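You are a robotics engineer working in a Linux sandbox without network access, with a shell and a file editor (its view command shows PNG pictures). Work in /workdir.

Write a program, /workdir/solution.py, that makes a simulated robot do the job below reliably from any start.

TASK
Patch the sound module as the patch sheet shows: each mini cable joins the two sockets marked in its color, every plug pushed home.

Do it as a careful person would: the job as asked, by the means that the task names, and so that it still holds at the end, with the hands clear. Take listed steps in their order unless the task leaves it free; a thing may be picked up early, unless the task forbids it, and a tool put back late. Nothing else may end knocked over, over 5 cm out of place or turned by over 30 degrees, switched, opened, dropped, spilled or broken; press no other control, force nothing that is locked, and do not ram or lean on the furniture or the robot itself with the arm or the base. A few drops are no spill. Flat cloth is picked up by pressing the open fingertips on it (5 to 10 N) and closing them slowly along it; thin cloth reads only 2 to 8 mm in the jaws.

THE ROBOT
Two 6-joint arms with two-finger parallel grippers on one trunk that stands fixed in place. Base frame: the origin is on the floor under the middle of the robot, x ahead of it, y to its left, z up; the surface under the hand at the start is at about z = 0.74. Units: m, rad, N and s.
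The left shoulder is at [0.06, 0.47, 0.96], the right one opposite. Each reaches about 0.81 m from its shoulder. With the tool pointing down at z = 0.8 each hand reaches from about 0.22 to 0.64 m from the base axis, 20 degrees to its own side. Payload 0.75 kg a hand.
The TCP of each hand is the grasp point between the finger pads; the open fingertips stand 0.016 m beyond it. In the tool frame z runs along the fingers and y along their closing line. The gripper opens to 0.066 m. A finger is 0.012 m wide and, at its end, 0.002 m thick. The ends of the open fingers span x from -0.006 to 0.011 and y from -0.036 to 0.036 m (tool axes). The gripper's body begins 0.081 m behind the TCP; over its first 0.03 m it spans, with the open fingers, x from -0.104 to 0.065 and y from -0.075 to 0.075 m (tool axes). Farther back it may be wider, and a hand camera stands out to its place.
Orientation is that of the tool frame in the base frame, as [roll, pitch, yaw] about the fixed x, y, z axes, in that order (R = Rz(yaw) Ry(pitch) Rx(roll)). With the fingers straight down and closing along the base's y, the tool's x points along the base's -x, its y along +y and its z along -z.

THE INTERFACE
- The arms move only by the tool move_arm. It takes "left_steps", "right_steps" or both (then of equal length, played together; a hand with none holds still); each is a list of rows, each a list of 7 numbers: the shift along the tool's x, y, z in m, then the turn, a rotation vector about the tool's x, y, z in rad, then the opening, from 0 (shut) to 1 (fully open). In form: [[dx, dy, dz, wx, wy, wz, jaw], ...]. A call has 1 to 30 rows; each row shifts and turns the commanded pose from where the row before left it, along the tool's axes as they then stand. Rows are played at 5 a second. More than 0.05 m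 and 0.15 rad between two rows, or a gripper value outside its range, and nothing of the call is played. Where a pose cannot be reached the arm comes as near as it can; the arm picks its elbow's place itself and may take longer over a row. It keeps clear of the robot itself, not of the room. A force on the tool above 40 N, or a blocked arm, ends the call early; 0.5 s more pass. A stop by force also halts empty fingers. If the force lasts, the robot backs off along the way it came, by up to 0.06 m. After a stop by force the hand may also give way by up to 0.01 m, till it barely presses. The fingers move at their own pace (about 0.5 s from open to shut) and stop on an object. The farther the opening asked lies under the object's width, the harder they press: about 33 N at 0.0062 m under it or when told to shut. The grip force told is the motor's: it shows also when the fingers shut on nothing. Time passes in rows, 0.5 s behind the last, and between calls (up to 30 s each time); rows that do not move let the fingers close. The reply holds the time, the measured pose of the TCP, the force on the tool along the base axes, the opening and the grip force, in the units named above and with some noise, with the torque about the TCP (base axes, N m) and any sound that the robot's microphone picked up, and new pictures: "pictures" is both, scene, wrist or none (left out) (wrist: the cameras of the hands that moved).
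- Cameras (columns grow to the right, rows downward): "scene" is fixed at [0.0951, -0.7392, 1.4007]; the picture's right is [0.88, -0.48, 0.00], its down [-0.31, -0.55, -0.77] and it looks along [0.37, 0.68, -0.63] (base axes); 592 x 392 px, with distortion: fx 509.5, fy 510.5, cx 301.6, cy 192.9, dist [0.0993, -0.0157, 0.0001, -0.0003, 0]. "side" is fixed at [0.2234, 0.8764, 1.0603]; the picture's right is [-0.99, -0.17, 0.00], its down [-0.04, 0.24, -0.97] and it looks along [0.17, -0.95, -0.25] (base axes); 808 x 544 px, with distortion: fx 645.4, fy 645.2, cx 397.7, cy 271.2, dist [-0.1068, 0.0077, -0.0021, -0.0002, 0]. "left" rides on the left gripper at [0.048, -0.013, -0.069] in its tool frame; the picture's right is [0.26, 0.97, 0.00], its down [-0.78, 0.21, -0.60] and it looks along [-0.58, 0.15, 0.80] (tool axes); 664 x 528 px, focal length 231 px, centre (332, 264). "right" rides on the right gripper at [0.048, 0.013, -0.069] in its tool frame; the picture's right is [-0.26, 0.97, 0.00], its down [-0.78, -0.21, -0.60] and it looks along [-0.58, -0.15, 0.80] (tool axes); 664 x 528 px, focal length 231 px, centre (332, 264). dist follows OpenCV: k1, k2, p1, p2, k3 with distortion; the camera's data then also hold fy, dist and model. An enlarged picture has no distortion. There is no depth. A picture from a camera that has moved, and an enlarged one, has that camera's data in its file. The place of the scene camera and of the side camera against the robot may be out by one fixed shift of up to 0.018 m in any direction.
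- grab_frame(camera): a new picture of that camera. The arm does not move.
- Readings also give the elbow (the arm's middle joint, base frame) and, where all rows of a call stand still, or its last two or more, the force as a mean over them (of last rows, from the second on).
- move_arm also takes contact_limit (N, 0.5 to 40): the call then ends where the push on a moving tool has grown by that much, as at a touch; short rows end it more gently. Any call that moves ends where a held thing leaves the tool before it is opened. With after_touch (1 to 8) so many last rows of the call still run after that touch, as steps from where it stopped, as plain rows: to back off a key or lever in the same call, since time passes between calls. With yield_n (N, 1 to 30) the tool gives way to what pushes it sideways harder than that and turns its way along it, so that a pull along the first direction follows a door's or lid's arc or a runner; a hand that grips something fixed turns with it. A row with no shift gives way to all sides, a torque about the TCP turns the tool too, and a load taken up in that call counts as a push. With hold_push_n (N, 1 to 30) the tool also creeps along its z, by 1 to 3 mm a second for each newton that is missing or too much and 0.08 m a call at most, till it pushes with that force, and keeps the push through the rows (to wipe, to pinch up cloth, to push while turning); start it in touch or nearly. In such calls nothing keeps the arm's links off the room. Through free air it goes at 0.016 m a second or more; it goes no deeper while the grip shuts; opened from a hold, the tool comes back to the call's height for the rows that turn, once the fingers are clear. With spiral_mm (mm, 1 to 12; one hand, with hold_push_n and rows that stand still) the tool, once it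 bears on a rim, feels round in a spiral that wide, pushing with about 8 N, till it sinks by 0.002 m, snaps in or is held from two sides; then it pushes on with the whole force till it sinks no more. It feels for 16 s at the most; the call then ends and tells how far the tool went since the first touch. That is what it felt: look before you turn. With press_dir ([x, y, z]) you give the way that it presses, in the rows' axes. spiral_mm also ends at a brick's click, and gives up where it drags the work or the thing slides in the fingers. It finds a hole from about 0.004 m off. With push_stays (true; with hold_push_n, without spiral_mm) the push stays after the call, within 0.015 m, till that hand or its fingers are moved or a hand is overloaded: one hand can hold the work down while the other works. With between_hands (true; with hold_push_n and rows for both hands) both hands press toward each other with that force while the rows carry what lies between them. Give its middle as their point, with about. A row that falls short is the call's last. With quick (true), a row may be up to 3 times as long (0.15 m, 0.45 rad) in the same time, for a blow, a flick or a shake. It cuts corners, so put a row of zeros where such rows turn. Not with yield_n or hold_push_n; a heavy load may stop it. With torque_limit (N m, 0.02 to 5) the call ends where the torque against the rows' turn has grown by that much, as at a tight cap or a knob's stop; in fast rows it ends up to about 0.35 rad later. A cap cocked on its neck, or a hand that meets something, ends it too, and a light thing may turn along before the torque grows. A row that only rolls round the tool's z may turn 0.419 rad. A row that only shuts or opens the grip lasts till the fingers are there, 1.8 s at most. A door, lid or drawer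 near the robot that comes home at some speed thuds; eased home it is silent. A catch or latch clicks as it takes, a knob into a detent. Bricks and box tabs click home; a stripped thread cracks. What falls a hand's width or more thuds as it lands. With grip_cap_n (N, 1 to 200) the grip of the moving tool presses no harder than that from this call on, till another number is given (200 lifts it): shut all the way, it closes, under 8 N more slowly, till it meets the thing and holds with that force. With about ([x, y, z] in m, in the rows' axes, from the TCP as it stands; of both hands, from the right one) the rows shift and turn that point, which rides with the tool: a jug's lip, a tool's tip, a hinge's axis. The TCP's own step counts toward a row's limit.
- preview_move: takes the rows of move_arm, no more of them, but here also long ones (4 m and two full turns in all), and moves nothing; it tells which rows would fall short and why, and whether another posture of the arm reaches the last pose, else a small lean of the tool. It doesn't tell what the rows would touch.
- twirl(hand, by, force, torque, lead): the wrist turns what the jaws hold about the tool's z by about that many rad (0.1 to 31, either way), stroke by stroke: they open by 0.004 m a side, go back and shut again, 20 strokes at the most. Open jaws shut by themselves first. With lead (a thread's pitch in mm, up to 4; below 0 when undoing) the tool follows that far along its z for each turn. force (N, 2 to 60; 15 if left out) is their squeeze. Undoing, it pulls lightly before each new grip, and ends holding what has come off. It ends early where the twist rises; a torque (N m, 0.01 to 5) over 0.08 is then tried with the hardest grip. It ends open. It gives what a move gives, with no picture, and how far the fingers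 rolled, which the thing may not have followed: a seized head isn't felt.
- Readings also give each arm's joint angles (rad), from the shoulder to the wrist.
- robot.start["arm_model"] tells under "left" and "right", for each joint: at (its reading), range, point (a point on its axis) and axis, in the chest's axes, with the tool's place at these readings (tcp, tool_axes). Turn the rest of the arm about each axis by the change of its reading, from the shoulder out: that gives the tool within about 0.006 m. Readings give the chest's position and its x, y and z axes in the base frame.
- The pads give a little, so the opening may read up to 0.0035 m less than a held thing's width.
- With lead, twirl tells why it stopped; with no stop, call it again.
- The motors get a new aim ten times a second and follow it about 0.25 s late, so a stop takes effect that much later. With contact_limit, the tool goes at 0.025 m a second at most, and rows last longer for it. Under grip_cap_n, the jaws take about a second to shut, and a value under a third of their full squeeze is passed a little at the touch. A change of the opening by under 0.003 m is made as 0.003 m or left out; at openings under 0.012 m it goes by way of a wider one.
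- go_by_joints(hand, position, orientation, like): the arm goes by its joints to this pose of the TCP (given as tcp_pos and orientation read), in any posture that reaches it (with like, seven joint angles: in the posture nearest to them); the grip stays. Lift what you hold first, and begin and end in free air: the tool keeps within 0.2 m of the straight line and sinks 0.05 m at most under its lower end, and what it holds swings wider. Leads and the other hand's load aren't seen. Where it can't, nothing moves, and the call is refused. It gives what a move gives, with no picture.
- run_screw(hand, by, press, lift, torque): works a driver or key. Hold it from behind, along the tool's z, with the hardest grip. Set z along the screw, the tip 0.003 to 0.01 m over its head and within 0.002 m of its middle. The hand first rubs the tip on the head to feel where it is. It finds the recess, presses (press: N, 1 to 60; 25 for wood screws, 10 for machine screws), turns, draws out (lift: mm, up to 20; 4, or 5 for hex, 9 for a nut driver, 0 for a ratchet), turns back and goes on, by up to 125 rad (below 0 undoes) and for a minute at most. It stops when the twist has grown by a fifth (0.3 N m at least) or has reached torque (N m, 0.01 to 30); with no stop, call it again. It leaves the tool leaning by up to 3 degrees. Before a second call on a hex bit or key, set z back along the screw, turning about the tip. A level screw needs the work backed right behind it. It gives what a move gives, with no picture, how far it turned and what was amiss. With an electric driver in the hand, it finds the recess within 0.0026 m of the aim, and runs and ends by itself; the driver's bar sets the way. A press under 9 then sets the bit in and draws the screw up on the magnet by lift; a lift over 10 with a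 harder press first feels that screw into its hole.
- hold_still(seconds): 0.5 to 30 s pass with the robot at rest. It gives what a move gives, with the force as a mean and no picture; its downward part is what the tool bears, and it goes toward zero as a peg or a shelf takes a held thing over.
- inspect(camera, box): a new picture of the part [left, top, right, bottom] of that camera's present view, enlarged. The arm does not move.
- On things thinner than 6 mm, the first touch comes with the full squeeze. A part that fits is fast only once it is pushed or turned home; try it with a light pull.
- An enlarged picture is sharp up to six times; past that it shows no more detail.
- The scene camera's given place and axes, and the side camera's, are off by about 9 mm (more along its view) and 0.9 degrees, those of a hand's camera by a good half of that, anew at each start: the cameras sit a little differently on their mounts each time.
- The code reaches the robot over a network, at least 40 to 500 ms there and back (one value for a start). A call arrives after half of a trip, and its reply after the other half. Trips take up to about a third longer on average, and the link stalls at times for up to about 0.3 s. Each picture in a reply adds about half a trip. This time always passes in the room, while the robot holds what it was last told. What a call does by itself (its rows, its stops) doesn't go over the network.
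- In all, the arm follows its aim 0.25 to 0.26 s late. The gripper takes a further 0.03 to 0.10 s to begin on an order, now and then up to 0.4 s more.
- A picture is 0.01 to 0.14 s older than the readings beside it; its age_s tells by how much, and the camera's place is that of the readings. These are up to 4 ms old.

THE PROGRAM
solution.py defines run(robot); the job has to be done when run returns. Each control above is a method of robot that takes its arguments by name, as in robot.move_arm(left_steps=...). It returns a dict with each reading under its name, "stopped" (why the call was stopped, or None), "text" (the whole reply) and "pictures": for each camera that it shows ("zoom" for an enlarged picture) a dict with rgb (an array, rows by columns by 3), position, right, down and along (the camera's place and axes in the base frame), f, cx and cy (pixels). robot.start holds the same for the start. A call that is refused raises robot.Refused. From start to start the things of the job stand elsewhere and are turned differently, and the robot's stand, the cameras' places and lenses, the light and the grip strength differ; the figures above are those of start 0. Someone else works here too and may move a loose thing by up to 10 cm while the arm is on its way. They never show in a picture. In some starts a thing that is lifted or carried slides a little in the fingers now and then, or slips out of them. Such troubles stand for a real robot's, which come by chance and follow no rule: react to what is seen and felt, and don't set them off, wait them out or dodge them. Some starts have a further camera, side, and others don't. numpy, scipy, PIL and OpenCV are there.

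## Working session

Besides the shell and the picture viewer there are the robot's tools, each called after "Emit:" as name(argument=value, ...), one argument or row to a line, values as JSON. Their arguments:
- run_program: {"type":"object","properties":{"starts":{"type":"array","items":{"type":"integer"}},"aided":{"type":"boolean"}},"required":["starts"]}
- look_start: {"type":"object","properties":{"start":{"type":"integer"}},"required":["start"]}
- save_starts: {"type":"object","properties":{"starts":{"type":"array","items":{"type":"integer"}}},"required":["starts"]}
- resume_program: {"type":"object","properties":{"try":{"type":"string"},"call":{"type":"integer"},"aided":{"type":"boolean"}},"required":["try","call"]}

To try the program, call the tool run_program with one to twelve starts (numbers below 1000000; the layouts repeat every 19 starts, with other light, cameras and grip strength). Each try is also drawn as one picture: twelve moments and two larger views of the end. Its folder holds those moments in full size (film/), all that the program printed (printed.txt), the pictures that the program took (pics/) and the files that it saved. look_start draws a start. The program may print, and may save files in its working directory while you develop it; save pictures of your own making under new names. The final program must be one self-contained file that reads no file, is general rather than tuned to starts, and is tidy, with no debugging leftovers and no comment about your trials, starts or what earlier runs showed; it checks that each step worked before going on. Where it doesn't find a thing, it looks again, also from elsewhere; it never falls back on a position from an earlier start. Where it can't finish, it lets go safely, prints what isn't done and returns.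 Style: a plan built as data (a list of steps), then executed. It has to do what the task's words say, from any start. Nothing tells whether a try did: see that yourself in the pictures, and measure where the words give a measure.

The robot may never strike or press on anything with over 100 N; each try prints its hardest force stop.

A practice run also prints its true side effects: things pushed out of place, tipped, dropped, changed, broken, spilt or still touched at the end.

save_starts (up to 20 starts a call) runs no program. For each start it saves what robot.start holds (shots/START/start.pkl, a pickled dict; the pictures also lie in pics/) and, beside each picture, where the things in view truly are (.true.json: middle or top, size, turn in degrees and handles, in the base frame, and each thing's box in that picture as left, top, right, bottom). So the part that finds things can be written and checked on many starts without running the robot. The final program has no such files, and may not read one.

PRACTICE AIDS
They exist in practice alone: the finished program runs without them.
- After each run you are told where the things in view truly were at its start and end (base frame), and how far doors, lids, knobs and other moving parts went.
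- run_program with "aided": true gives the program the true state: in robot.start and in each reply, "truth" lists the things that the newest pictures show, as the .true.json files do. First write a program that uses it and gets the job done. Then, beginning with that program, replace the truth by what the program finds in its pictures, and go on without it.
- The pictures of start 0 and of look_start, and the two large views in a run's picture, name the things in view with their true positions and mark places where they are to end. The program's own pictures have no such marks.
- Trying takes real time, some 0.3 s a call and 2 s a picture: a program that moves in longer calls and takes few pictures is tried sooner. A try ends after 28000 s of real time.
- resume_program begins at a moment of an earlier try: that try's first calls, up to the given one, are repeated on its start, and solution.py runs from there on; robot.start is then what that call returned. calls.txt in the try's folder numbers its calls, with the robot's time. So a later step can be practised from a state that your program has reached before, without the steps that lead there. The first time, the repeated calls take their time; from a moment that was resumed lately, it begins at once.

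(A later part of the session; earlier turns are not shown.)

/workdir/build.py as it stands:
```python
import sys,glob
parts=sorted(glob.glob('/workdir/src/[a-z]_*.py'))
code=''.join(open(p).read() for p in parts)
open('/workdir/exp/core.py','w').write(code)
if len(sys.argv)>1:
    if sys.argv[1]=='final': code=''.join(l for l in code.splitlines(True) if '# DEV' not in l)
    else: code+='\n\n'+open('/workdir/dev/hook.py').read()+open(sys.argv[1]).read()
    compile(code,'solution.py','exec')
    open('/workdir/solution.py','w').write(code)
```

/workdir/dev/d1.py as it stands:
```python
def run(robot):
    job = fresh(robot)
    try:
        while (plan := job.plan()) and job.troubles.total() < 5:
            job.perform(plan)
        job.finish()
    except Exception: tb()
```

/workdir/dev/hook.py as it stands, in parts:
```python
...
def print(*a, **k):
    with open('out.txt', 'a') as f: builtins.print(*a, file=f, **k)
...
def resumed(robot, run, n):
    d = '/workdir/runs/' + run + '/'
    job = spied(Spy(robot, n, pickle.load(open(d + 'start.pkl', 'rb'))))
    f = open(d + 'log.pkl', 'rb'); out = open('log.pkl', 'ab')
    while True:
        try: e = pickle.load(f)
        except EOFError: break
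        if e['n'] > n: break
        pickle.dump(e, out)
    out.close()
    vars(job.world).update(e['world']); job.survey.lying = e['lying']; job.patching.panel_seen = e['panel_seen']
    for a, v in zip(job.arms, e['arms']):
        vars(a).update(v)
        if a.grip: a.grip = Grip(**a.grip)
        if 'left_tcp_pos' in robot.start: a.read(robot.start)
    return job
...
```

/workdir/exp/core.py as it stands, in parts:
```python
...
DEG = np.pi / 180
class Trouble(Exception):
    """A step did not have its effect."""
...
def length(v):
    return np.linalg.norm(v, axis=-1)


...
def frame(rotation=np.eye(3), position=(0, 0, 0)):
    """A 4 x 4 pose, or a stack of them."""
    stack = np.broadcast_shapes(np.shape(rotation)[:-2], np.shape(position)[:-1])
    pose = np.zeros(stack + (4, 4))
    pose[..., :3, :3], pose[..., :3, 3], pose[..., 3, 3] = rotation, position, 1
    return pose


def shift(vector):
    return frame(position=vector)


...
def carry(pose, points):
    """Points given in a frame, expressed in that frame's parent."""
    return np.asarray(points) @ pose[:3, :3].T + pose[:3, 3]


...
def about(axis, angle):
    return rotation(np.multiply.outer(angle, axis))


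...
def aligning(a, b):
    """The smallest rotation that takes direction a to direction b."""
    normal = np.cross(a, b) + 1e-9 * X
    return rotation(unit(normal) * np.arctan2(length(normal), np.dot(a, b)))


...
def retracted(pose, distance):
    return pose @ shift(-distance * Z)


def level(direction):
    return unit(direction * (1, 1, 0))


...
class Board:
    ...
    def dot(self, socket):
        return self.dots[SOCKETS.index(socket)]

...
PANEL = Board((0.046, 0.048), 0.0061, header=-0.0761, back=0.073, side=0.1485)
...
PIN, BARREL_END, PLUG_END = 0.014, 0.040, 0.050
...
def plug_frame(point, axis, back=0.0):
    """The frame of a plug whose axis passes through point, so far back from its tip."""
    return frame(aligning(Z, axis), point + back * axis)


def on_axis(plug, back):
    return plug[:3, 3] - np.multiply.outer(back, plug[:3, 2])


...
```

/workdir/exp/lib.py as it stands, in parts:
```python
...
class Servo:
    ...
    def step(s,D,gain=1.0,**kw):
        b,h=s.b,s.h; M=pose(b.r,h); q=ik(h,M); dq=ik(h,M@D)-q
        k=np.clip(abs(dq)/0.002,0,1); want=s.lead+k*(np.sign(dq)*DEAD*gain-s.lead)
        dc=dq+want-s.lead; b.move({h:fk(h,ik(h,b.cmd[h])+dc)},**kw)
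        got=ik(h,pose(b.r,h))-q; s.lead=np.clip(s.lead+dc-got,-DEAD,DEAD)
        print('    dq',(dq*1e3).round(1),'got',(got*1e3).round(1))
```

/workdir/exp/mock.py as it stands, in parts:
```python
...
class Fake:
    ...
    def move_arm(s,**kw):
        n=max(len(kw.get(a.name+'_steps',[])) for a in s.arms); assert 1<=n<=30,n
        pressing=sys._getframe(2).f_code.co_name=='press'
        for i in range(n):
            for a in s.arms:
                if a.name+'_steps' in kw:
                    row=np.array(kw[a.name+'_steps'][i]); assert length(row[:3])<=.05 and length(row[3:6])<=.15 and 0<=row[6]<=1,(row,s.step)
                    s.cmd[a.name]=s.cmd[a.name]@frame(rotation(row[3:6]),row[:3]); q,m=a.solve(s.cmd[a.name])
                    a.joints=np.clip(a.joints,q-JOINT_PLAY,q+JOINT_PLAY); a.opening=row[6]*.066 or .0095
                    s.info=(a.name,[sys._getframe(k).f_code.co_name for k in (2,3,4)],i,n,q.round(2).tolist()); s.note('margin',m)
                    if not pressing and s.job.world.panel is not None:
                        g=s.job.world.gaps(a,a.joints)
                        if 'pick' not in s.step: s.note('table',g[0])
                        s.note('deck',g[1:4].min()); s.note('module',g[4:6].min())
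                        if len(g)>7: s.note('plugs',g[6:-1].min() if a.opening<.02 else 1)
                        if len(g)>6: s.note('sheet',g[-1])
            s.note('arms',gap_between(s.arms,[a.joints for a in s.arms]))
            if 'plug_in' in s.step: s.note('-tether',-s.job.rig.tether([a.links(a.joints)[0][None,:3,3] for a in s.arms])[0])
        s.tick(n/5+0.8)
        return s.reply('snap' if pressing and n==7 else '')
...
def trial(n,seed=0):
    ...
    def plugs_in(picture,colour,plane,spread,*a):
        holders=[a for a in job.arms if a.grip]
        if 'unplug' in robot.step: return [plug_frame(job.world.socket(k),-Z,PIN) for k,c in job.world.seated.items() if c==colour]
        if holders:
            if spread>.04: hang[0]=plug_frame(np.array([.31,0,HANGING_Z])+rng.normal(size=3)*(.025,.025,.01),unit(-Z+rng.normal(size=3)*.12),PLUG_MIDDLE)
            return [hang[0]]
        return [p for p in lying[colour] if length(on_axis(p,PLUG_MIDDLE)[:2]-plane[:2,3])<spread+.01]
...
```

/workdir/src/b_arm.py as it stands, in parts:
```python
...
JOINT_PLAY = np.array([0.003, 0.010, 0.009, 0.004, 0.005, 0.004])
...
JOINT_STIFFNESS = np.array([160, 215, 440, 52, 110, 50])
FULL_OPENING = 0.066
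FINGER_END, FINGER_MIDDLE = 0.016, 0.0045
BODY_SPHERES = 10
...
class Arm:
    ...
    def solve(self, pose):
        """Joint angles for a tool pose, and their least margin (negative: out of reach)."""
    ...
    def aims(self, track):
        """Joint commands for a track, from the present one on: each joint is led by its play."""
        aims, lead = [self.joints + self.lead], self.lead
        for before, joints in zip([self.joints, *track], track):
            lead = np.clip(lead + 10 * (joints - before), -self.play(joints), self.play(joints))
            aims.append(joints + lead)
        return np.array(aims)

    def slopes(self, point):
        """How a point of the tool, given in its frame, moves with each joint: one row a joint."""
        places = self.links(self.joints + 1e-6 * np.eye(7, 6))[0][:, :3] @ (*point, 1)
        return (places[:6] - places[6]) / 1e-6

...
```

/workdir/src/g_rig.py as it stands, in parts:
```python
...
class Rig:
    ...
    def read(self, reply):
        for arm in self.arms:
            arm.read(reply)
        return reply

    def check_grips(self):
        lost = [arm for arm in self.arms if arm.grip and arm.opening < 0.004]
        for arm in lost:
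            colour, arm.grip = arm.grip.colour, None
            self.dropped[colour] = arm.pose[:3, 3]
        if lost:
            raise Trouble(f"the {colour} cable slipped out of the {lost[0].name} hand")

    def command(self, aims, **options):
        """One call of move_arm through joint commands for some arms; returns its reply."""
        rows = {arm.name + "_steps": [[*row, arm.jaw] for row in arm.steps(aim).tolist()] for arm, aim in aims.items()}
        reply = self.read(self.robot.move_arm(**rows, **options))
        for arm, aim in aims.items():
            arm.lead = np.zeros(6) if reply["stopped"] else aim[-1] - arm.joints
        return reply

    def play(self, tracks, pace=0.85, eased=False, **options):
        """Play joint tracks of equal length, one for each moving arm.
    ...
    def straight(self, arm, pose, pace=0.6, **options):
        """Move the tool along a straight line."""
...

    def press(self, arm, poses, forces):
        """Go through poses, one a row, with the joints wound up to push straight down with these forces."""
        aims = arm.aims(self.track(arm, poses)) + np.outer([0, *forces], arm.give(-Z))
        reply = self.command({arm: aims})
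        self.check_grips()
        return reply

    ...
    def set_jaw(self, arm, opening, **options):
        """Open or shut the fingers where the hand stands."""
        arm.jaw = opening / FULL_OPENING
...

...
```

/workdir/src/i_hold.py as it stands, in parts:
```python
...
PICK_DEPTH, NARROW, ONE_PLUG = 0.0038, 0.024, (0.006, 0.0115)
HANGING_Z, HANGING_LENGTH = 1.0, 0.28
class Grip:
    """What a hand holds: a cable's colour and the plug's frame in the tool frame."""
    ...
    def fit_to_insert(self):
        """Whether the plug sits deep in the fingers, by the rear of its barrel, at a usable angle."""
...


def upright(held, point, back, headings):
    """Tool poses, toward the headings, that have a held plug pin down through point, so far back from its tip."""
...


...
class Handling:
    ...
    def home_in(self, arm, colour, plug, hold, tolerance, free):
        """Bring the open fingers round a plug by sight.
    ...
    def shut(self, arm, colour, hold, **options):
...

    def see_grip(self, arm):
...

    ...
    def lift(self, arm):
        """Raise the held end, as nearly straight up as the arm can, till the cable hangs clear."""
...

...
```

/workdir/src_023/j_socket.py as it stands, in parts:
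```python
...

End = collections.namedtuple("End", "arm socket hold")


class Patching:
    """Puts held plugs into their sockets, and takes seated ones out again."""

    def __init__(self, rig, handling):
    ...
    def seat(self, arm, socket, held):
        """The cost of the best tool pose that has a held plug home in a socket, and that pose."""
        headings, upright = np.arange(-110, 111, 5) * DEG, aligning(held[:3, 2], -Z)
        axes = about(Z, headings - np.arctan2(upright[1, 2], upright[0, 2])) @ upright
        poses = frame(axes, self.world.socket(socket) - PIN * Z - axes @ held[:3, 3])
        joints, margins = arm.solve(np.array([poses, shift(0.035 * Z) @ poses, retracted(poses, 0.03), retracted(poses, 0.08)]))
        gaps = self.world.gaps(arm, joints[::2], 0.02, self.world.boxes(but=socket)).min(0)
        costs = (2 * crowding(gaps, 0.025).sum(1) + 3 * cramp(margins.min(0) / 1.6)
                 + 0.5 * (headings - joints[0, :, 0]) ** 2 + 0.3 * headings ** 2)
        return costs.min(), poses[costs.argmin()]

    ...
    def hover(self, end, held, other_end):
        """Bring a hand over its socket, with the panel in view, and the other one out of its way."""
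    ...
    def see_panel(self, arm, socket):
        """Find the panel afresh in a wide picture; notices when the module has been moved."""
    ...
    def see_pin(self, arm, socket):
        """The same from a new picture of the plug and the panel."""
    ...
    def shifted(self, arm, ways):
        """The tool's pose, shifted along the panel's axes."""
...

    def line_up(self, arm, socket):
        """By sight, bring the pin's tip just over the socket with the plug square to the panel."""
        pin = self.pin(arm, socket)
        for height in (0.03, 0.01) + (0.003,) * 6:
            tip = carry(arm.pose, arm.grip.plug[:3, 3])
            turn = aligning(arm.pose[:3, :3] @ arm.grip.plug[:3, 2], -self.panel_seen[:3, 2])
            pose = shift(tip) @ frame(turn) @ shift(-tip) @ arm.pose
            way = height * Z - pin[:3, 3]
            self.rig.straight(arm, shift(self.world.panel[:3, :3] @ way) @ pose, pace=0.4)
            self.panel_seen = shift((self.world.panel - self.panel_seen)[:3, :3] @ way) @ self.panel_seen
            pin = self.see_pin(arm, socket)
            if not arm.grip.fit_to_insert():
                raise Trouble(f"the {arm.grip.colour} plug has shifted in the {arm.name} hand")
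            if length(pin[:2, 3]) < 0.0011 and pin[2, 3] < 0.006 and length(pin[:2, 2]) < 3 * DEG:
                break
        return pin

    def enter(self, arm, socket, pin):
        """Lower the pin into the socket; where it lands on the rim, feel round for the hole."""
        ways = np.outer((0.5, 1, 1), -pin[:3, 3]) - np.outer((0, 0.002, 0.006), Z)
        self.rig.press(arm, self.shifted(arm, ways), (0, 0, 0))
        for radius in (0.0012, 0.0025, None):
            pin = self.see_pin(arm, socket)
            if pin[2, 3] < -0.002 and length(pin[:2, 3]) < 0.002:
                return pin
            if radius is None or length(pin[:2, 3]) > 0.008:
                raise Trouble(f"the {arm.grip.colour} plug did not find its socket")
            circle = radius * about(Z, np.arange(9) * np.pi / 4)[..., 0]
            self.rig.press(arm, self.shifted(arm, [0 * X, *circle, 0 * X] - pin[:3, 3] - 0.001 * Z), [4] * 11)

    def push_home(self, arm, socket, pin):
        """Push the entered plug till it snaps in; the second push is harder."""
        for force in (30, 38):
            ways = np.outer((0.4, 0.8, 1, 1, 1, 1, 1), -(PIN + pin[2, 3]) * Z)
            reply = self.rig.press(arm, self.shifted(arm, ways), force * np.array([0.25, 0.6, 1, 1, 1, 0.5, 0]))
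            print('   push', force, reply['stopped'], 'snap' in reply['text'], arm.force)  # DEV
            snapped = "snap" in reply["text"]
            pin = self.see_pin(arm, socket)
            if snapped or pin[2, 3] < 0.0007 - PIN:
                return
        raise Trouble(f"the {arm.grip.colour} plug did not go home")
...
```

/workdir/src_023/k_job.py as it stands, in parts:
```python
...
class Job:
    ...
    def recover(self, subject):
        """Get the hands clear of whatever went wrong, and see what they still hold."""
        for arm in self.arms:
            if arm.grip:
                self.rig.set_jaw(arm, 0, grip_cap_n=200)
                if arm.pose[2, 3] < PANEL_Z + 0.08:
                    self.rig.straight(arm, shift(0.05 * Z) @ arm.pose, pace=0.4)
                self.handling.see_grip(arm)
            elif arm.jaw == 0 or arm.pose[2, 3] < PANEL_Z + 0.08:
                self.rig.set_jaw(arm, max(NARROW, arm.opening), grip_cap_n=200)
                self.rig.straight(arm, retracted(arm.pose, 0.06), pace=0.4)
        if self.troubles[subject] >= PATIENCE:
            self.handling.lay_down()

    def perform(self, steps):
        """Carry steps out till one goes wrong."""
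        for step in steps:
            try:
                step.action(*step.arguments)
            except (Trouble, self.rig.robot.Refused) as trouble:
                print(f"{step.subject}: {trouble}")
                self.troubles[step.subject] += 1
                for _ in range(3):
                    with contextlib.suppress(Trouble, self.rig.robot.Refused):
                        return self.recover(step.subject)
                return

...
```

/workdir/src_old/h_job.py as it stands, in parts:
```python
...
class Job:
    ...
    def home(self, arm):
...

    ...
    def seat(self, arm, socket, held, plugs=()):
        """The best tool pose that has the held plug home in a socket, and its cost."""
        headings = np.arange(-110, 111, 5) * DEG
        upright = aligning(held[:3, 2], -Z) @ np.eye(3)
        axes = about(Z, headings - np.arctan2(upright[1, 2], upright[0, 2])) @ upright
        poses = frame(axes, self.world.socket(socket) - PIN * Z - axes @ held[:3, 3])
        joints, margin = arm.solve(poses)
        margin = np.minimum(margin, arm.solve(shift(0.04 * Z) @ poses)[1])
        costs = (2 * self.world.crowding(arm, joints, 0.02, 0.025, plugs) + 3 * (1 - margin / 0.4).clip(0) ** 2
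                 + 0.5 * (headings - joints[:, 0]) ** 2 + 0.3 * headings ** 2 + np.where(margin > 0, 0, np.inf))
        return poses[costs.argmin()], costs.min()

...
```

```bash
cd /workdir && python3 - <<'EOF'
import re
p='src/j_socket.py'; s=open(p).read()
s=s.replace('''End = collections.namedtuple("End", "arm socket hold")
''','''End = collections.namedtuple("End", "arm socket hold")
SHOULDER, WRIST = np.array([0, 1, 0, 0, 0, 0]), np.array([0, 0, 0, 1, 1, 1])
HOVER, FREE_DEPTH = 0.009, 0.007
# A picture tells the pin's distance less well than its direction: places to try along the view.
AIMS = (0.0008, 0.0032, -0.0016, 0.0056, -0.004, 0.002, -0.0004)
''')
s=s.replace('''        headings, upright = np.arange(-110, 111, 5) * DEG, aligning(held[:3, 2], -Z)
        axes = about(Z, headings - np.arctan2(upright[1, 2], upright[0, 2])) @ upright
        poses = frame(axes, self.world.socket(socket) - PIN * Z - axes @ held[:3, 3])
        joints, margins = arm.solve(np.array([poses, shift(0.035 * Z) @ poses, retracted(poses, 0.03), retracted(poses, 0.08)]))
''','''        headings = np.arange(-110, 111, 5) * DEG
        poses = upright(held, self.world.socket(socket), PIN, headings)
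        joints, margins = arm.solve(np.array([poses, shift(0.035 * Z) @ poses, retracted(poses, 0.03), retracted(poses, 0.08)]))
        margins[2:] += 0.08
''')
i=s.index('    def line_up(self')
s=s[:i]+'''    def line_up(self, arm, socket):
        """By sight, bring the pin's tip a little over the socket with the plug square to the panel."""
        pin = self.pin(arm, socket)
        for height in (0.03, HOVER, HOVER, HOVER):
            tip = carry(arm.pose, arm.grip.plug[:3, 3])
            turn = aligning(arm.pose[:3, :3] @ arm.grip.plug[:3, 2], -self.panel_seen[:3, 2])
            pose = shift(tip) @ frame(turn) @ shift(-tip) @ arm.pose
            way = height * Z - pin[:3, 3]
            self.rig.straight(arm, shift(self.world.panel[:3, :3] @ way) @ pose, pace=0.4)
            self.panel_seen = shift((self.world.panel - self.panel_seen)[:3, :3] @ way) @ self.panel_seen
            pin = self.see_pin(arm, socket)
            if not arm.grip.fit_to_insert():
                raise Trouble(f"the {arm.grip.colour} plug has shifted in the {arm.name} hand")
            if length(pin[:3, 3] - HOVER * Z) < 0.005 and length(pin[:2, 2]) < 4 * DEG:
                return

    def peck(self, arm, socket, aim):
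        """Aim the tip with the wrist, then lower it with the shoulder alone: joints that rest add no play."""
        for left in range(5, -1, -1):
            way = aim - self.pin(arm, socket)[:3, 3]
            tip, rear = ((arm.slopes(point) @ self.world.panel[:3, :3]).T for point in on_axis(arm.grip.plug, np.array([0, 0.003])))
            turns = np.linalg.lstsq(np.vstack([tip, rear - tip]) * (SHOULDER + WRIST), np.r_[way, 0, 0, 0], rcond=None)[0]
            down = SHOULDER / -tip[2, 1]
            miss, height = way + tip @ down * way[2], min(-way[2], -tip[2, 1] * turns[1])
            print('      aim', (miss[:2] * 1e3).round(1), round(height * 1e3, 1), (turns * 1e3).round(1))  # DEV
            if not left or (height > 0.004 and length(miss) < 0.0006):
                break
            self.rig.nudge(arm, down * (height - HOVER) if height < 0.004 else turns * WRIST)
            self.see_pin(arm, socket)
        arm.lead = arm.lead * (SHOULDER + WRIST)
        q = arm.joints  # DEV
        self.rig.nudge(arm, down * (FREE_DEPTH - way[2]))
        print('      peck', ((arm.joints - q) * 1e3).round(1), (arm.lead * 1e3).round(1))  # DEV
        return self.see_pin(arm, socket)

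    def enter(self, arm, socket):
        """Get the pin into the socket. It is never slid over the panel, as that would swivel the plug in the fingers."""
        for ahead in AIMS:
            view = arm.pose[:3, :3] @ (arm.grip.plug - arm.mount)[:3, 3]
            aim = ahead * level(view @ self.world.panel[:3, :3])
            print('    try', (aim * 1e3).round(1))  # DEV
            pin = self.peck(arm, socket, aim)
            if pin[2, 3] < -0.0033 and length(pin[:2, 3] - aim[:2]) < 0.004:
                return aim
            if length(pin[:2, 2]) > 7 * DEG or length(pin[:2, 3]) > 0.009:
                self.line_up(arm, socket)
        raise Trouble(f"the {arm.grip.colour} plug did not find its socket")

    def push(self, arm, socket, force, aim=None):
        """Push the entered plug straight down with a force; tells whether it went home."""
        tip = self.pin(arm, socket)[:3, 3]
        ways = np.outer((0.4, 0.8, 1, 1, 1, 1, 1), -(PIN + tip[2]) * Z) + (0 if aim is None else (aim - tip) * (1, 1, 0))
        reply = self.rig.press(arm, self.shifted(arm, ways), force * np.array([0.25, 0.6, 1, 1, 1, 0.5, 0]))
        print('   push', force, reply['stopped'], 'snap' in reply['text'], arm.force)  # DEV
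        if 'snap' in reply['text']: self.see_pin(arm, socket)  # DEV
        return "snap" in reply["text"] or self.see_pin(arm, socket)[2, 3] < 0.0007 - PIN

    def take_standing(self, end, colour, depth):
        """Grip a plug that stands so deep in its socket."""
        plug = self.panel_seen @ plug_frame(PANEL.dot(end.socket), -Z, depth)
        self.handling.home_in(end.arm, colour, plug, end.hold, (0.0022, 0.003, 0.0022), free=False)
        self.handling.shut(end.arm, colour, end.hold)

    def push_home(self, end, aim):
        """Push, then harder; a plug that jams is let go of, so that it rights itself, and gripped anew."""
        arm, socket, colour = end.arm, end.socket, end.arm.grip.colour
        if self.push(arm, socket, 30, aim) or self.push(arm, socket, 37):
            return
        for _ in range(2):
            arm.grip = None
            self.rig.set_jaw(arm, NARROW)
            self.take_standing(end, colour, FREE_DEPTH)
            self.see_pin(arm, socket)
            if self.push(arm, socket, 37):
                return
        raise Trouble(f"the {colour} plug did not go home")

    def plug_in(self, end, other_end):
        """Carry the held plug over its socket, push it home, let go and back away."""
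        arm, socket = end.arm, end.socket
        self.hover(end, arm.grip.plug, other_end)
        self.see_panel(arm, socket)
        self.line_up(arm, socket)
        self.push_home(end, self.enter(arm, socket))
        self.world.seated[socket], arm.grip = arm.grip.colour, None
        self.rig.set_jaw(arm, NARROW)
        self.rig.straight(arm, retracted(arm.pose, 0.08), pace=0.4)

    def pull_out(self, arm):
        """Pull the held plug straight up, harder and harder; lets go of one that stays."""
        start = arm.pose[2, 3]
        for force in (10, 20, 28, 36):
            self.rig.press(arm, shift(np.outer((0.4, 0.8, 1, 1), PIN * Z)) @ arm.pose, -force * np.array([0.3, 0.7, 1, 1]))
            if arm.pose[2, 3] > start + PIN:
                return self.rig.straight(arm, shift(0.04 * Z) @ arm.pose)
        colour, arm.grip = arm.grip.colour, None
        raise Trouble(f"the {colour} plug does not come out")

    def unplug(self, end, other_end):
        """Take a seated plug by its barrel and pull it straight out."""
        arm, socket = end.arm, end.socket
        arm.jaw = NARROW / FULL_OPENING
        self.hover(end, end.hold.plug(), other_end)
        self.see_panel(arm, socket)
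        self.take_standing(end, self.world.seated[socket], PIN)
        self.pull_out(arm)
        del self.world.seated[socket]
        self.handling.see_grip(arm)
        if not other_end.arm.grip:
            self.handling.lift(arm)
'''
open(p,'w').write(s)

p='src/g_rig.py'; s=open(p).read()
s=s.replace('''    def press(self, arm, poses, forces):''','''    def nudge(self, arm, turns):
        """Turn some joints a little, slowing down toward the end."""
        shares = (0.3, 0.6, 0.82, 0.94, 1) if turns[1] else (0.6, 1)
        start, goal = arm.aims([arm.joints + turns])
        if self.command({arm: start + np.outer((0, *shares), goal - start)})["stopped"]:
            raise Trouble(f"the {arm.name} hand has met something")
        self.check_grips()

    def press(self, arm, poses, forces):''')
open(p,'w').write(s)

p='src/k_job.py'; s=open(p).read()
s=s.replace('''                    self.rig.straight(arm, shift(0.05 * Z) @ arm.pose, pace=0.4)
                self.handling.see_grip(arm)''','''                    self.patching.pull_out(arm)
                self.handling.see_grip(arm)''')
s=s.replace('''        for step in steps:
            try:
''','''        for step in steps:
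            self.rig.whim = 0.3 * min(self.troubles[step.subject], 4)
            try:
''')
open(p,'w').write(s)

p='dev/hook.py'; s=open(p).read()
s=s.replace("if a.grip: a.grip = Grip(**a.grip)","if a.grip: g = Grip(None, None); vars(g).update(a.grip); a.grip = g")
open(p,'w').write(s)

p='exp/mock.py'; s=open(p).read()
s=s.replace("q-JOINT_PLAY,q+JOINT_PLAY","q-a.play(q),q+a.play(q)")
s=s.replace("np.array([.31,0,HANGING_Z])","np.array([np.clip(job.world.panel[0,3]-.07,.31,.44),0,HANGING_Z])")
s=s.replace("pressing=sys._getframe(2).f_code.co_name=='press'","pressing=sys._getframe(2).f_code.co_name=='press'")
open(p,'w').write(s)
EOF
python3 build.py dev/d1.py && time python3 exp/mock.py 0 -v | cut -c1-200 | head -70
```

```text
find_module survey 
read_sheet survey 
find_cables survey 
pick green 
   pick [0.52, inf, 1.9, inf] left [0.476 0.234 0.745] 90.0 0.027
   home [-0.  -0.  59.9] 0.0 [-0.98  0.17 -0.  ] False [0 0 0]
   home [-0.  -0.  21.9] 0.0 [-0.98  0.17 -0.  ] False [0 0 0]
   home [ 0.1  0.  -0. ] 0.0 [-0.98  0.17 -0.  ] False [0 0 0]
   shut 0.0095 [0 0 0]
take_hanging green 
   approach -10 20 0.033 [ 1.29  0.09  1.6  -0.78  0.91  0.65] [0.394 0.02  0.973] [ 0. -0. -1.]
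   approach -10 20 0.051 [ 1.23  0.26  1.55 -0.93  0.82  0.7 ] [0.384 0.007 0.986] [ 0.1  -0.07 -0.99]
   home [ 0. -0. 38.] 0.0 [ 0.1  -0.07 -0.99] False [0 0 0]
   home [ 0. -0. -0.] 0.0 [ 0.1  -0.07 -0.99] False [0 0 0]
   shut 0.0095 [0 0 0]
take_hanging green 
   approach 20 -20 0.042 [-1.27  0.35  1.41  0.79  0.98 -0.75] [ 0.362 -0.017  0.968] [-0.04  0.06 -1.  ]
   home [ 0.  -0.  38.1] 0.0 [-0.04  0.06 -1.  ] False [0 0 0]
   home [-0.  0. -0.] 0.0 [-0.04  0.06 -1.  ] False [0 0 0]
   shut 0.0095 [0 0 0]
plug_in green r(1, 2)48
   panel [ 0. -0.  0.] 0 0
   pin [-0.  -0.  29.9] [-0. -0.] 0 0 [0 0 0]
   pin [0.2 0.3 9.3] [0. 0.] 0 0 [0 0 0]
    try [ 0.8  0.1 -0. ]
      aim [2.  1.9] 9.3 [  0.   19.7   0.  -37.1  -3.6  42.4]
   pin [ 2.5  2.9 12.3] [0.9 1.1] 0 0 [0 0 0]
      aim [ 0.  -0.1] 12.3 [ 0.  19.6  0.   1.   2.9 17.2]
      peck [-0.  30.8 -0.  -0.1 -0.   0.2] [ 0.  23.4  0.  -3.9 -5.   3.8]
   pin [-0.4 -1.6 -7. ] [-0.1 -0.4] 0 0 [0 0 0]
   push 30 None True [0 0 0]
   pin [  1.1  -1.4 -15. ] [-0.2 -0.5] 0 0 [0 0 0]
plug_in green l(1, 1)48
   panel [ 0. -0.  0.] 0 0
   pin [-0.  0. 30.] [-0.  0.] 0 0 [0 0 0]
   pin [ 0. -0.  9.] [0. 0.] 0 0 [0 0 0]
    try [ 0.8 -0.  -0. ]
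      aim [ 2.1 -2.3] 9.0 [  0.   21.8  -0.   37.6  -0.4 -43.9]
   pin [ 2.5 -3.2 12.1] [ 0.9 -1.2] 0 0 [0 0 0]
      aim [0.  0.1] 12.1 [  0.   21.7   0.   -2.9   3.3 -20.6]
      peck [ 0.  34.4  0.3  0.5 -0.  -0.6] [-0.  21.8 -0.3  3.5 -5.  -3.4]
   pin [-0.5  2.  -7.1] [-0.1  0.6] 0 0 [0 0 0]
   push 30 None True [0 0 0]
   pin [ -0.1   3.9 -17. ] [-0.4  1. ] 0 0 [0 0 0]
pick yellow 
   pick [0.39, inf, 0.4, inf] left [0.37  0.385 0.745] 90.0 0.027
   home [-2.3 -1.8 59.7] 0.0 [-0.97 -0.24  0.  ] False [0 0 0]
   home [-1.1 -1.1 21.3] 0.0 [-0.97 -0.24  0.  ] False [0 0 0]
   home [-1.3 -0.6 -0.6] 0.0 [-0.97 -0.24  0.  ] False [0 0 0]
   shut 0.0095 [0 0 0]
take_hanging yellow 
   approach -10 20 0.033 [ 1.29  0.09  1.6  -0.78  0.91  0.65] [0.394 0.02  0.973] [ 0. -0. -1.]
   approach -10 20 0.033 [ 1.18  0.25  1.58 -0.78  0.74  0.65] [0.382 0.005 0.963] [-0.03 -0.02 -1.  ]
   home [ 0. -0. 38.] 0.0 [-0.03 -0.02 -1.  ] False [0 0 0]
   home [ 0. -0. -0.] 0.0 [-0.03 -0.02 -1.  ] False [0 0 0]
   shut 0.0095 [0 0 0]
take_hanging yellow 
   approach 20 -20 0.045 [-1.24  0.35  1.58  1.17  1.03 -1.  ] [0.419 0.042 0.961] [ 0.19  0.17 -0.97]
   home [ 0.   0.1 38.1] 0.0 [ 0.19  0.17 -0.97] False [0 0 0]
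   home [-0.  0. -0.] 0.0 [ 0.19  0.17 -0.97] False [0 0 0]
   shut 0.0095 [0 0 0]
plug_in yellow l(1, 0)48
   panel [ 0. -0.  0.] 0 0
   pin [ 0.  0. 30.] [0. 0.] 0 0 [0 0 0]
   pin [-0.   0.   8.9] [-0.  0.] 0 0 [0 0 0]
    try [ 0.8 -0.  -0. ]
      aim [ 2.3 -2.5] 8.9 [  0.   22.7  -0.   36.9  -1.6 -44. ]
   pin [ 2.7 -3.3 11.8] [ 0.9 -1.1] 0 0 [0 0 0]
      aim [0.  0.1] 11.8 [  0.   22.6   0.   -3.2   3.8 -23.8]
      peck [ 0.  36.1  0.3  0.5 -0.  -0.6] [-0.  21.2 -0.3  3.5 -5.  -3.4]
real	0m3.990s
user	0m3.649s
sys	0m0.192s
```

```bash
cd /workdir && python3 - <<'EOF'
p='src/j_socket.py'; s=open(p).read()
s=s.replace('''SHOULDER, WRIST = np.array([0, 1, 0, 0, 0, 0]), np.array([0, 0, 0, 1, 1, 1])
''','')
s=s.replace('''        arm.lead = arm.lead * (SHOULDER + WRIST)
''','')
open(p,'w').write(s)
p='src/b_arm.py'; s=open(p).read()
s=s.replace('''FULL_OPENING = 0.066
''','''SHOULDER, WRIST = np.array([0, 1, 0, 0, 0, 0]), np.array([0, 0, 0, 1, 1, 1])
FULL_OPENING = 0.066
''')
open(p,'w').write(s)
p='src/g_rig.py'; s=open(p).read()
s=s.replace('''        """Turn some joints a little, slowing down toward the end."""
''','''        """Turn the shoulder or the wrist a little, slowing down toward the end; the other joints relax."""
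''')
s=s.replace('''        if self.command({arm: start + np.outer((0, *shares), goal - start)})["stopped"]:''','''        goal = np.where(SHOULDER + WRIST, goal, arm.joints)
        if self.command({arm: start + np.outer((0, *shares), goal - start)})["stopped"]:''')
open(p,'w').write(s)
EOF
python3 build.py dev/d1.py && python3 exp/mock.py 0 -v | cut -c1-200 | sed -n 20,46p; time python3 exp/mock.py | cut -c1-420
```

```text
   shut 0.0095 [0 0 0]
plug_in green r(1, 2)48
   panel [ 0. -0.  0.] 0 0
   pin [-0.  -0.  29.9] [-0. -0.] 0 0 [0 0 0]
   pin [0.2 0.3 9.3] [0. 0.] 0 0 [0 0 0]
    try [ 0.8  0.1 -0. ]
      aim [2.  1.9] 9.3 [  0.   19.7   0.  -37.1  -3.6  42.4]
   pin [ 2.5  2.9 12.3] [0.9 1.1] 0 0 [0 0 0]
      aim [ 0.  -0.1] 12.3 [ 0.  19.6  0.   1.   2.9 17.2]
      peck [ 0.  30.9 -0.   0.   0.  -0. ] [-0.  23.4  0.  -4.  -5.   4. ]
   pin [-0.4 -1.6 -7.1] [-0.1 -0.4] 0 0 [0 0 0]
   push 30 None True [0 0 0]
   pin [  0.7   0.2 -14.1] [-0.1 -0.4] 0 0 [0 0 0]
plug_in green l(1, 1)48
   panel [ 0. -0. -0.] 0 0
   pin [-0.  0. 30.] [-0.  0.] 0 0 [0 0 0]
   pin [ 0. -0.  9.] [0. 0.] 0 0 [0 0 0]
    try [ 0.8 -0.  -0. ]
      aim [ 2.1 -2.3] 9.0 [  0.   21.8   0.   37.6  -0.4 -43.9]
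   pin [ 2.5 -3.2 12.1] [ 0.9 -1.2] 0 0 [0 0 0]
      aim [0.  0.1] 12.1 [  0.   21.7  -0.   -2.9   3.3 -20.6]
      peck [ 0.  34.4  0.   0.   0.  -0. ] [ 0.  21.9 -0.   4.  -5.  -4. ]
   pin [-0.4  1.9 -7. ] [-0.1  0.5] 0 0 [0 0 0]
   push 30 None True [0 0 0]
   pin [  0.7  -0.1 -14.1] [-0.1  0.6] 0 0 [0 0 0]
pick yellow 
   pick [0.39, inf, 0.4, inf] left [0.37  0.385 0.745] 90.0 0.027
0 seated 12 t 543 cpu 3 {}
     {}
1 seated 12 t 540 cpu 3 {}
     {'plugs': (-0.0, 'plug_in blue l(0, 4)48', ('left', ['nudge', 'peck', 'enter'], 4, 5, [-1.12, 1.05, 0.93, -0.37, 0.39, 0.67]))}
2 seated 12 t 541 cpu 3 {}
     {}
3 seated 12 t 538 cpu 3 {}
     {}
4 seated 12 t 540 cpu 3 {}
     {}
5 seated 12 t 539 cpu 3 {}
     {}
6 seated 12 t 547 cpu 3 {}
     {}
7 seated 12 t 546 cpu 3 {}
     {'module': (0.0, 'plug_in green r(1, 2)52', ('right', ['play', 'straight', 'plug_in'], 0, 6, [0.95, 1.14, 0.79, -0.65, 0.34, 0.73]))}
8 seated 12 t 540 cpu 3 {}
     {'module': (-0.0, 'plug_in blue l(0, 4)48', ('left', ['play', 'straight', 'plug_in'], 0, 6, [-1.28, 1.13, 0.76, 0.84, 0.69, -1.45])), 'plugs': (-0.0, 'plug_in blue l(0, 4)48', ('left', ['nudge', 'peck', 'enter'], 4, 5, [-1.28, 1.15, 0.76, 0.84, 0.69, -1.44]))}
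9 seated 12 t 553 cpu 3 {}
     {'deck': (0.001, 'plug_in blue r(2, 5)48', ('left', ['play', 'route', 'hover'], 1, 21, [-1.49, 1.05, 0.77, 0.73, 1.88, -2.16])), 'plugs': (-0.003, 'plug_in orange l(0, 2)48', ('left', ['nudge', 'peck', 'enter'], 4, 5, [-0.76, 0.35, 2.39, -2.05, 0.62, 2.63]))}
10 seated 12 t 549 cpu 3 {}
     {}
11 seated 12 t 539 cpu 3 {}
     {}
12 seated 12 t 541 cpu 3 {}
     {'margin': (-0.045, 'plug_in blue l(0, 4)52', ('left', ['play', 'straight', 'plug_in'], 5, 6, [-1.1, 0.79, 1.29, 1.03, 0.2, -1.27])), 'module': (0.0, 'plug_in blue l(0, 4)52', ('left', ['play', 'straight', 'plug_in'], 0, 6, [-1.07, 1.14, 0.77, 0.53, 0.32, -0.74])), 'plugs': (-0.003, 'plug_in blue l(0, 4)52', ('left', ['nudge', 'peck', 'enter'], 4, 5, [-1.07, 1.17, 0.76, 0.51, 0.33, -0.72]))}
13 seated 12 t 542 cpu 3 {}
     {}
14 seated 12 t 539 cpu 3 {}
     {}
15 seated 12 t 539 cpu 3 {}
     {}
16 seated 12 t 540 cpu 3 {}
     {}
17 seated 12 t 543 cpu 3 {}
     {}
18 seated 12 t 541 cpu 3 {}
     {}
{'find_module': 2, 'read_sheet': 2, 'find_cables': 4, 'pick': 106, 'take_hanging': 199, 'plug_in': 224, 'finish': 3}
real	0m53.245s
user	0m53.074s
sys	0m0.308s
```

```bash
cd /workdir
sed -i 's/job.troubles.total() < 5/job.troubles.total() < 4/' dev/d1.py && python3 build.py dev/d1.py
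```

```text
(no output)
```

Emit:
run_program(
  starts=[0,1,2,3],
)

```text
start 0: the program ran to its end; ended at 300 s after 317 calls; force stops 0; side effects: none; picture: runs/024_start0/film.png
truly, at the start (base frame, m): yellow mini cable middle [0.493, 0.395, 0.742]; yellow mini plug middle [0.394, 0.391, 0.745], turned -76.0 degrees; yellow mini plug middle [0.403, 0.354, 0.745], turned -76.0 degrees; green mini cable middle [0.554, 0.212, 0.742]; green mini plug middle [0.501, 0.23, 0.745], turned -100.0 degrees; green mini plug middle [0.494, 0.192, 0.745], turned -100.0 degrees; red mini cable middle [0.402, -0.258, 0.747]; red mini plug middle [0.305, -0.271, 0.745], turned -70.0 degrees; red mini plug middle [0.318, -0.306, 0.745], turned -70.0 degrees; purple mini cable middle [0.44, 0.289, 0.742]; purple mini plug middle [0.345, 0.263, 0.745], turned -64.0 degrees; purple mini plug middle [0.361, 0.229, 0.745], turned -64.0 degrees; blue mini cable middle [0.491, -0.252, 0.742]; blue mini plug middle [0.406, -0.2, 0.745], turned -110.0 degrees; blue mini plug middle [0.393, -0.236, 0.745], turned -110.0 degrees; orange mini cable middle [0.488, -0.416, 0.742]
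truly, at the end (base frame, m): yellow mini cable middle [0.493, 0.395, 0.742]; yellow mini plug middle [0.394, 0.391, 0.745], turned -76.0 degrees; yellow mini plug middle [0.403, 0.354, 0.745], turned -76.0 degrees; green mini cable middle [0.424, 0.242, 0.779]; green mini plug middle [0.412, 0.304, 0.748], turned -132.0 degrees; green mini plug middle [0.453, 0.246, 0.746], turned 180.0 degrees; red mini cable middle [0.402, -0.258, 0.747]; red mini plug middle [0.305, -0.271, 0.745], turned -70.0 degrees; red mini plug middle [0.318, -0.306, 0.745], turned -70.0 degrees; purple mini cable middle [0.442, 0.288, 0.742]; purple mini plug middle [0.346, 0.264, 0.746], turned -65.0 degrees; purple mini plug middle [0.361, 0.229, 0.746], turned -64.0 degrees; blue mini cable middle [0.491, -0.252, 0.742]; blue mini plug middle [0.406, -0.2, 0.745], turned -110.0 degrees; blue mini plug middle [0.393, -0.236, 0.745], turned -110.0 degrees; orange mini cable middle [0.488, -0.416, 0.742]

start 1: the program ran to its end; ended at 238 s after 206 calls; force stops 0; side effects: none; picture: runs/024_start1/film.png
truly, at the start (base frame, m): yellow mini cable middle [0.414, 0.289, 0.742]; yellow mini plug middle [0.315, 0.285, 0.745], turned -77.0 degrees; yellow mini plug middle [0.324, 0.248, 0.745], turned -77.0 degrees; green mini cable middle [0.445, 0.129, 0.744]; green mini plug middle [0.347, 0.141, 0.746], turned -87.0 degrees; green mini plug middle [0.35, 0.103, 0.745], turned -86.0 degrees; red mini cable middle [0.502, -0.425, 0.742]; red mini plug middle [0.422, -0.367, 0.745], turned -115.0 degrees; red mini plug middle [0.406, -0.401, 0.745], turned -115.0 degrees; purple mini cable middle [0.368, 0.151, 0.742]; purple mini plug middle [0.272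, 0.175, 0.745], turned -92.0 degrees; purple mini plug middle [0.27, 0.137, 0.745], turned -92.0 degrees; blue mini cable middle [0.414, -0.298, 0.742]; blue mini plug middle [0.317, -0.317, 0.745], turned -68.0 degrees; blue mini plug middle [0.331, -0.352, 0.745], turned -68.0 degrees; orange mini cable middle [0.38, -0.383, 0.746]
truly, at the end (base frame, m): yellow mini cable middle [0.454, -0.379, 0.764]; yellow mini plug middle [0.43, -0.398, 0.757], turned 18.0 degrees; yellow mini plug middle [0.379, -0.402, 0.752], turned -167.0 degrees; green mini cable middle [0.43, -0.065, 0.841]; green mini plug middle [0.384, -0.073, 0.796], turned 105.0 degrees; green mini plug middle [0.377, -0.026, 0.796], turned 125.0 degrees; red mini cable middle [0.502, -0.425, 0.742]; red mini plug middle [0.422, -0.367, 0.746], turned -115.0 degrees; red mini plug middle [0.406, -0.401, 0.746], turned -116.0 degrees; purple mini cable middle [0.369, 0.15, 0.742]; purple mini plug middle [0.272, 0.175, 0.745], turned -92.0 degrees; purple mini plug middle [0.271, 0.137, 0.746], turned -94.0 degrees; blue mini cable middle [0.414, -0.298, 0.742]; blue mini plug middle [0.317, -0.317, 0.745], turned -68.0 degrees; blue mini plug middle [0.331, -0.352, 0.745], turned -68.0 degrees; orange mini cable middle [0.38, -0.384, 0.746]

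start 2: the program ran to its end; ended at 154 s after 91 calls; force stops 0; side effects: none; picture: runs/024_start2/film.png
truly, at the start (base frame, m): yellow mini cable middle [0.45, 0.451, 0.742]; yellow mini plug middle [0.351, 0.452, 0.745], turned -79.0 degrees; yellow mini plug middle [0.358, 0.415, 0.745], turned -79.0 degrees; green mini cable middle [0.405, 0.241, 0.742]; green mini plug middle [0.311, 0.273, 0.745], turned -98.0 degrees; green mini plug middle [0.306, 0.235, 0.745], turned -98.0 degrees; red mini cable middle [0.508, -0.262, 0.743]; red mini plug middle [0.418, -0.223, 0.745], turned -103.0 degrees; red mini plug middle [0.409, -0.259, 0.746], turned -100.0 degrees; purple mini cable middle [0.387, 0.347, 0.742]; purple mini plug middle [0.287, 0.347, 0.745], turned -79.0 degrees; purple mini plug middle [0.295, 0.31, 0.745], turned -79.0 degrees; blue mini cable middle [0.407, -0.263, 0.745]; blue mini plug middle [0.338, -0.189, 0.745], turned -129.0 degrees; blue mini plug middle [0.32, -0.221, 0.745], turned -125.0 degrees; orange mini cable middle [0.403, -0.307, 0.742]
truly, at the end (base frame, m): yellow mini cable middle [0.45, 0.451, 0.742]; yellow mini plug middle [0.351, 0.452, 0.745], turned -79.0 degrees; yellow mini plug middle [0.358, 0.415, 0.745], turned -79.0 degrees; green mini cable middle [0.388, -0.252, 0.758]; green mini plug middle [0.378, -0.287, 0.748], turned -73.0 degrees; green mini plug middle [0.356, -0.237, 0.749], turned 168.0 degrees; red mini cable middle [0.508, -0.262, 0.743]; red mini plug middle [0.418, -0.222, 0.746], turned -103.0 degrees; red mini plug middle [0.409, -0.259, 0.746], turned -100.0 degrees; purple mini cable middle [0.387, 0.347, 0.742]; purple mini plug middle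 [0.287, 0.347, 0.745], turned -79.0 degrees; purple mini plug middle [0.295, 0.31, 0.745], turned -79.0 degrees; blue mini cable middle [0.407, -0.263, 0.744]; blue mini plug middle [0.338, -0.189, 0.746], turned -129.0 degrees; blue mini plug middle [0.32, -0.221, 0.746], turned -124.0 degrees; orange mini cable middle [0.403, -0.307, 0.742]

start 3: the program ran to its end; ended at 370 s after 402 calls; force stops 0; side effects: none; picture: runs/024_start3/film.png
truly, at the start (base frame, m): yellow mini cable middle [0.457, 0.362, 0.742]; yellow mini plug middle [0.364, 0.398, 0.745], turned -100.0 degrees; yellow mini plug middle [0.357, 0.361, 0.745], turned -100.0 degrees; green mini cable middle [0.586, 0.23, 0.752]; green mini plug middle [0.511, 0.282, 0.745], turned -116.0 degrees; green mini plug middle [0.494, 0.246, 0.745], turned -116.0 degrees; red mini cable middle [0.561, -0.242, 0.744]; red mini plug middle [0.464, -0.222, 0.746], turned -94.0 degrees; red mini plug middle [0.465, -0.248, 0.746], turned -98.0 degrees; purple mini cable middle [0.535, 0.306, 0.743]; purple mini plug middle [0.446, 0.357, 0.746], turned -111.0 degrees; purple mini plug middle [0.439, 0.317, 0.745], turned -110.0 degrees; blue mini cable middle [0.484, -0.194, 0.742]; blue mini plug middle [0.391, -0.171, 0.745], turned -101.0 degrees; blue mini plug middle [0.384, -0.208, 0.745], turned -101.0 degrees; orange mini cable middle [0.482, -0.253, 0.742]
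truly, at the end (base frame, m): yellow mini cable middle [0.506, -0.315, 0.747]; yellow mini plug middle [0.509, -0.236, 0.753], turned -152.0 degrees; yellow mini plug middle [0.438, -0.268, 0.747], turned -14.0 degrees; green mini cable middle [0.541, 0.111, 0.818]; green mini plug middle [0.503, 0.068, 0.796], turned 110.0 degrees; green mini plug middle [0.505, 0.115, 0.796], turned 49.0 degrees; red mini cable middle [0.561, -0.242, 0.744]; red mini plug middle [0.464, -0.222, 0.746], turned -94.0 degrees; red mini plug middle [0.465, -0.247, 0.746], turned -98.0 degrees; purple mini cable middle [0.569, 0.291, 0.744]; purple mini plug middle [0.504, 0.362, 0.746], turned 39.0 degrees; purple mini plug middle [0.483, 0.329, 0.746], turned 70.0 degrees; blue mini cable middle [0.484, -0.193, 0.742]; blue mini plug middle [0.391, -0.171, 0.745], turned -101.0 degrees; blue mini plug middle [0.384, -0.208, 0.746], turned -101.0 degrees; orange mini cable middle [0.482, -0.253, 0.742]
```

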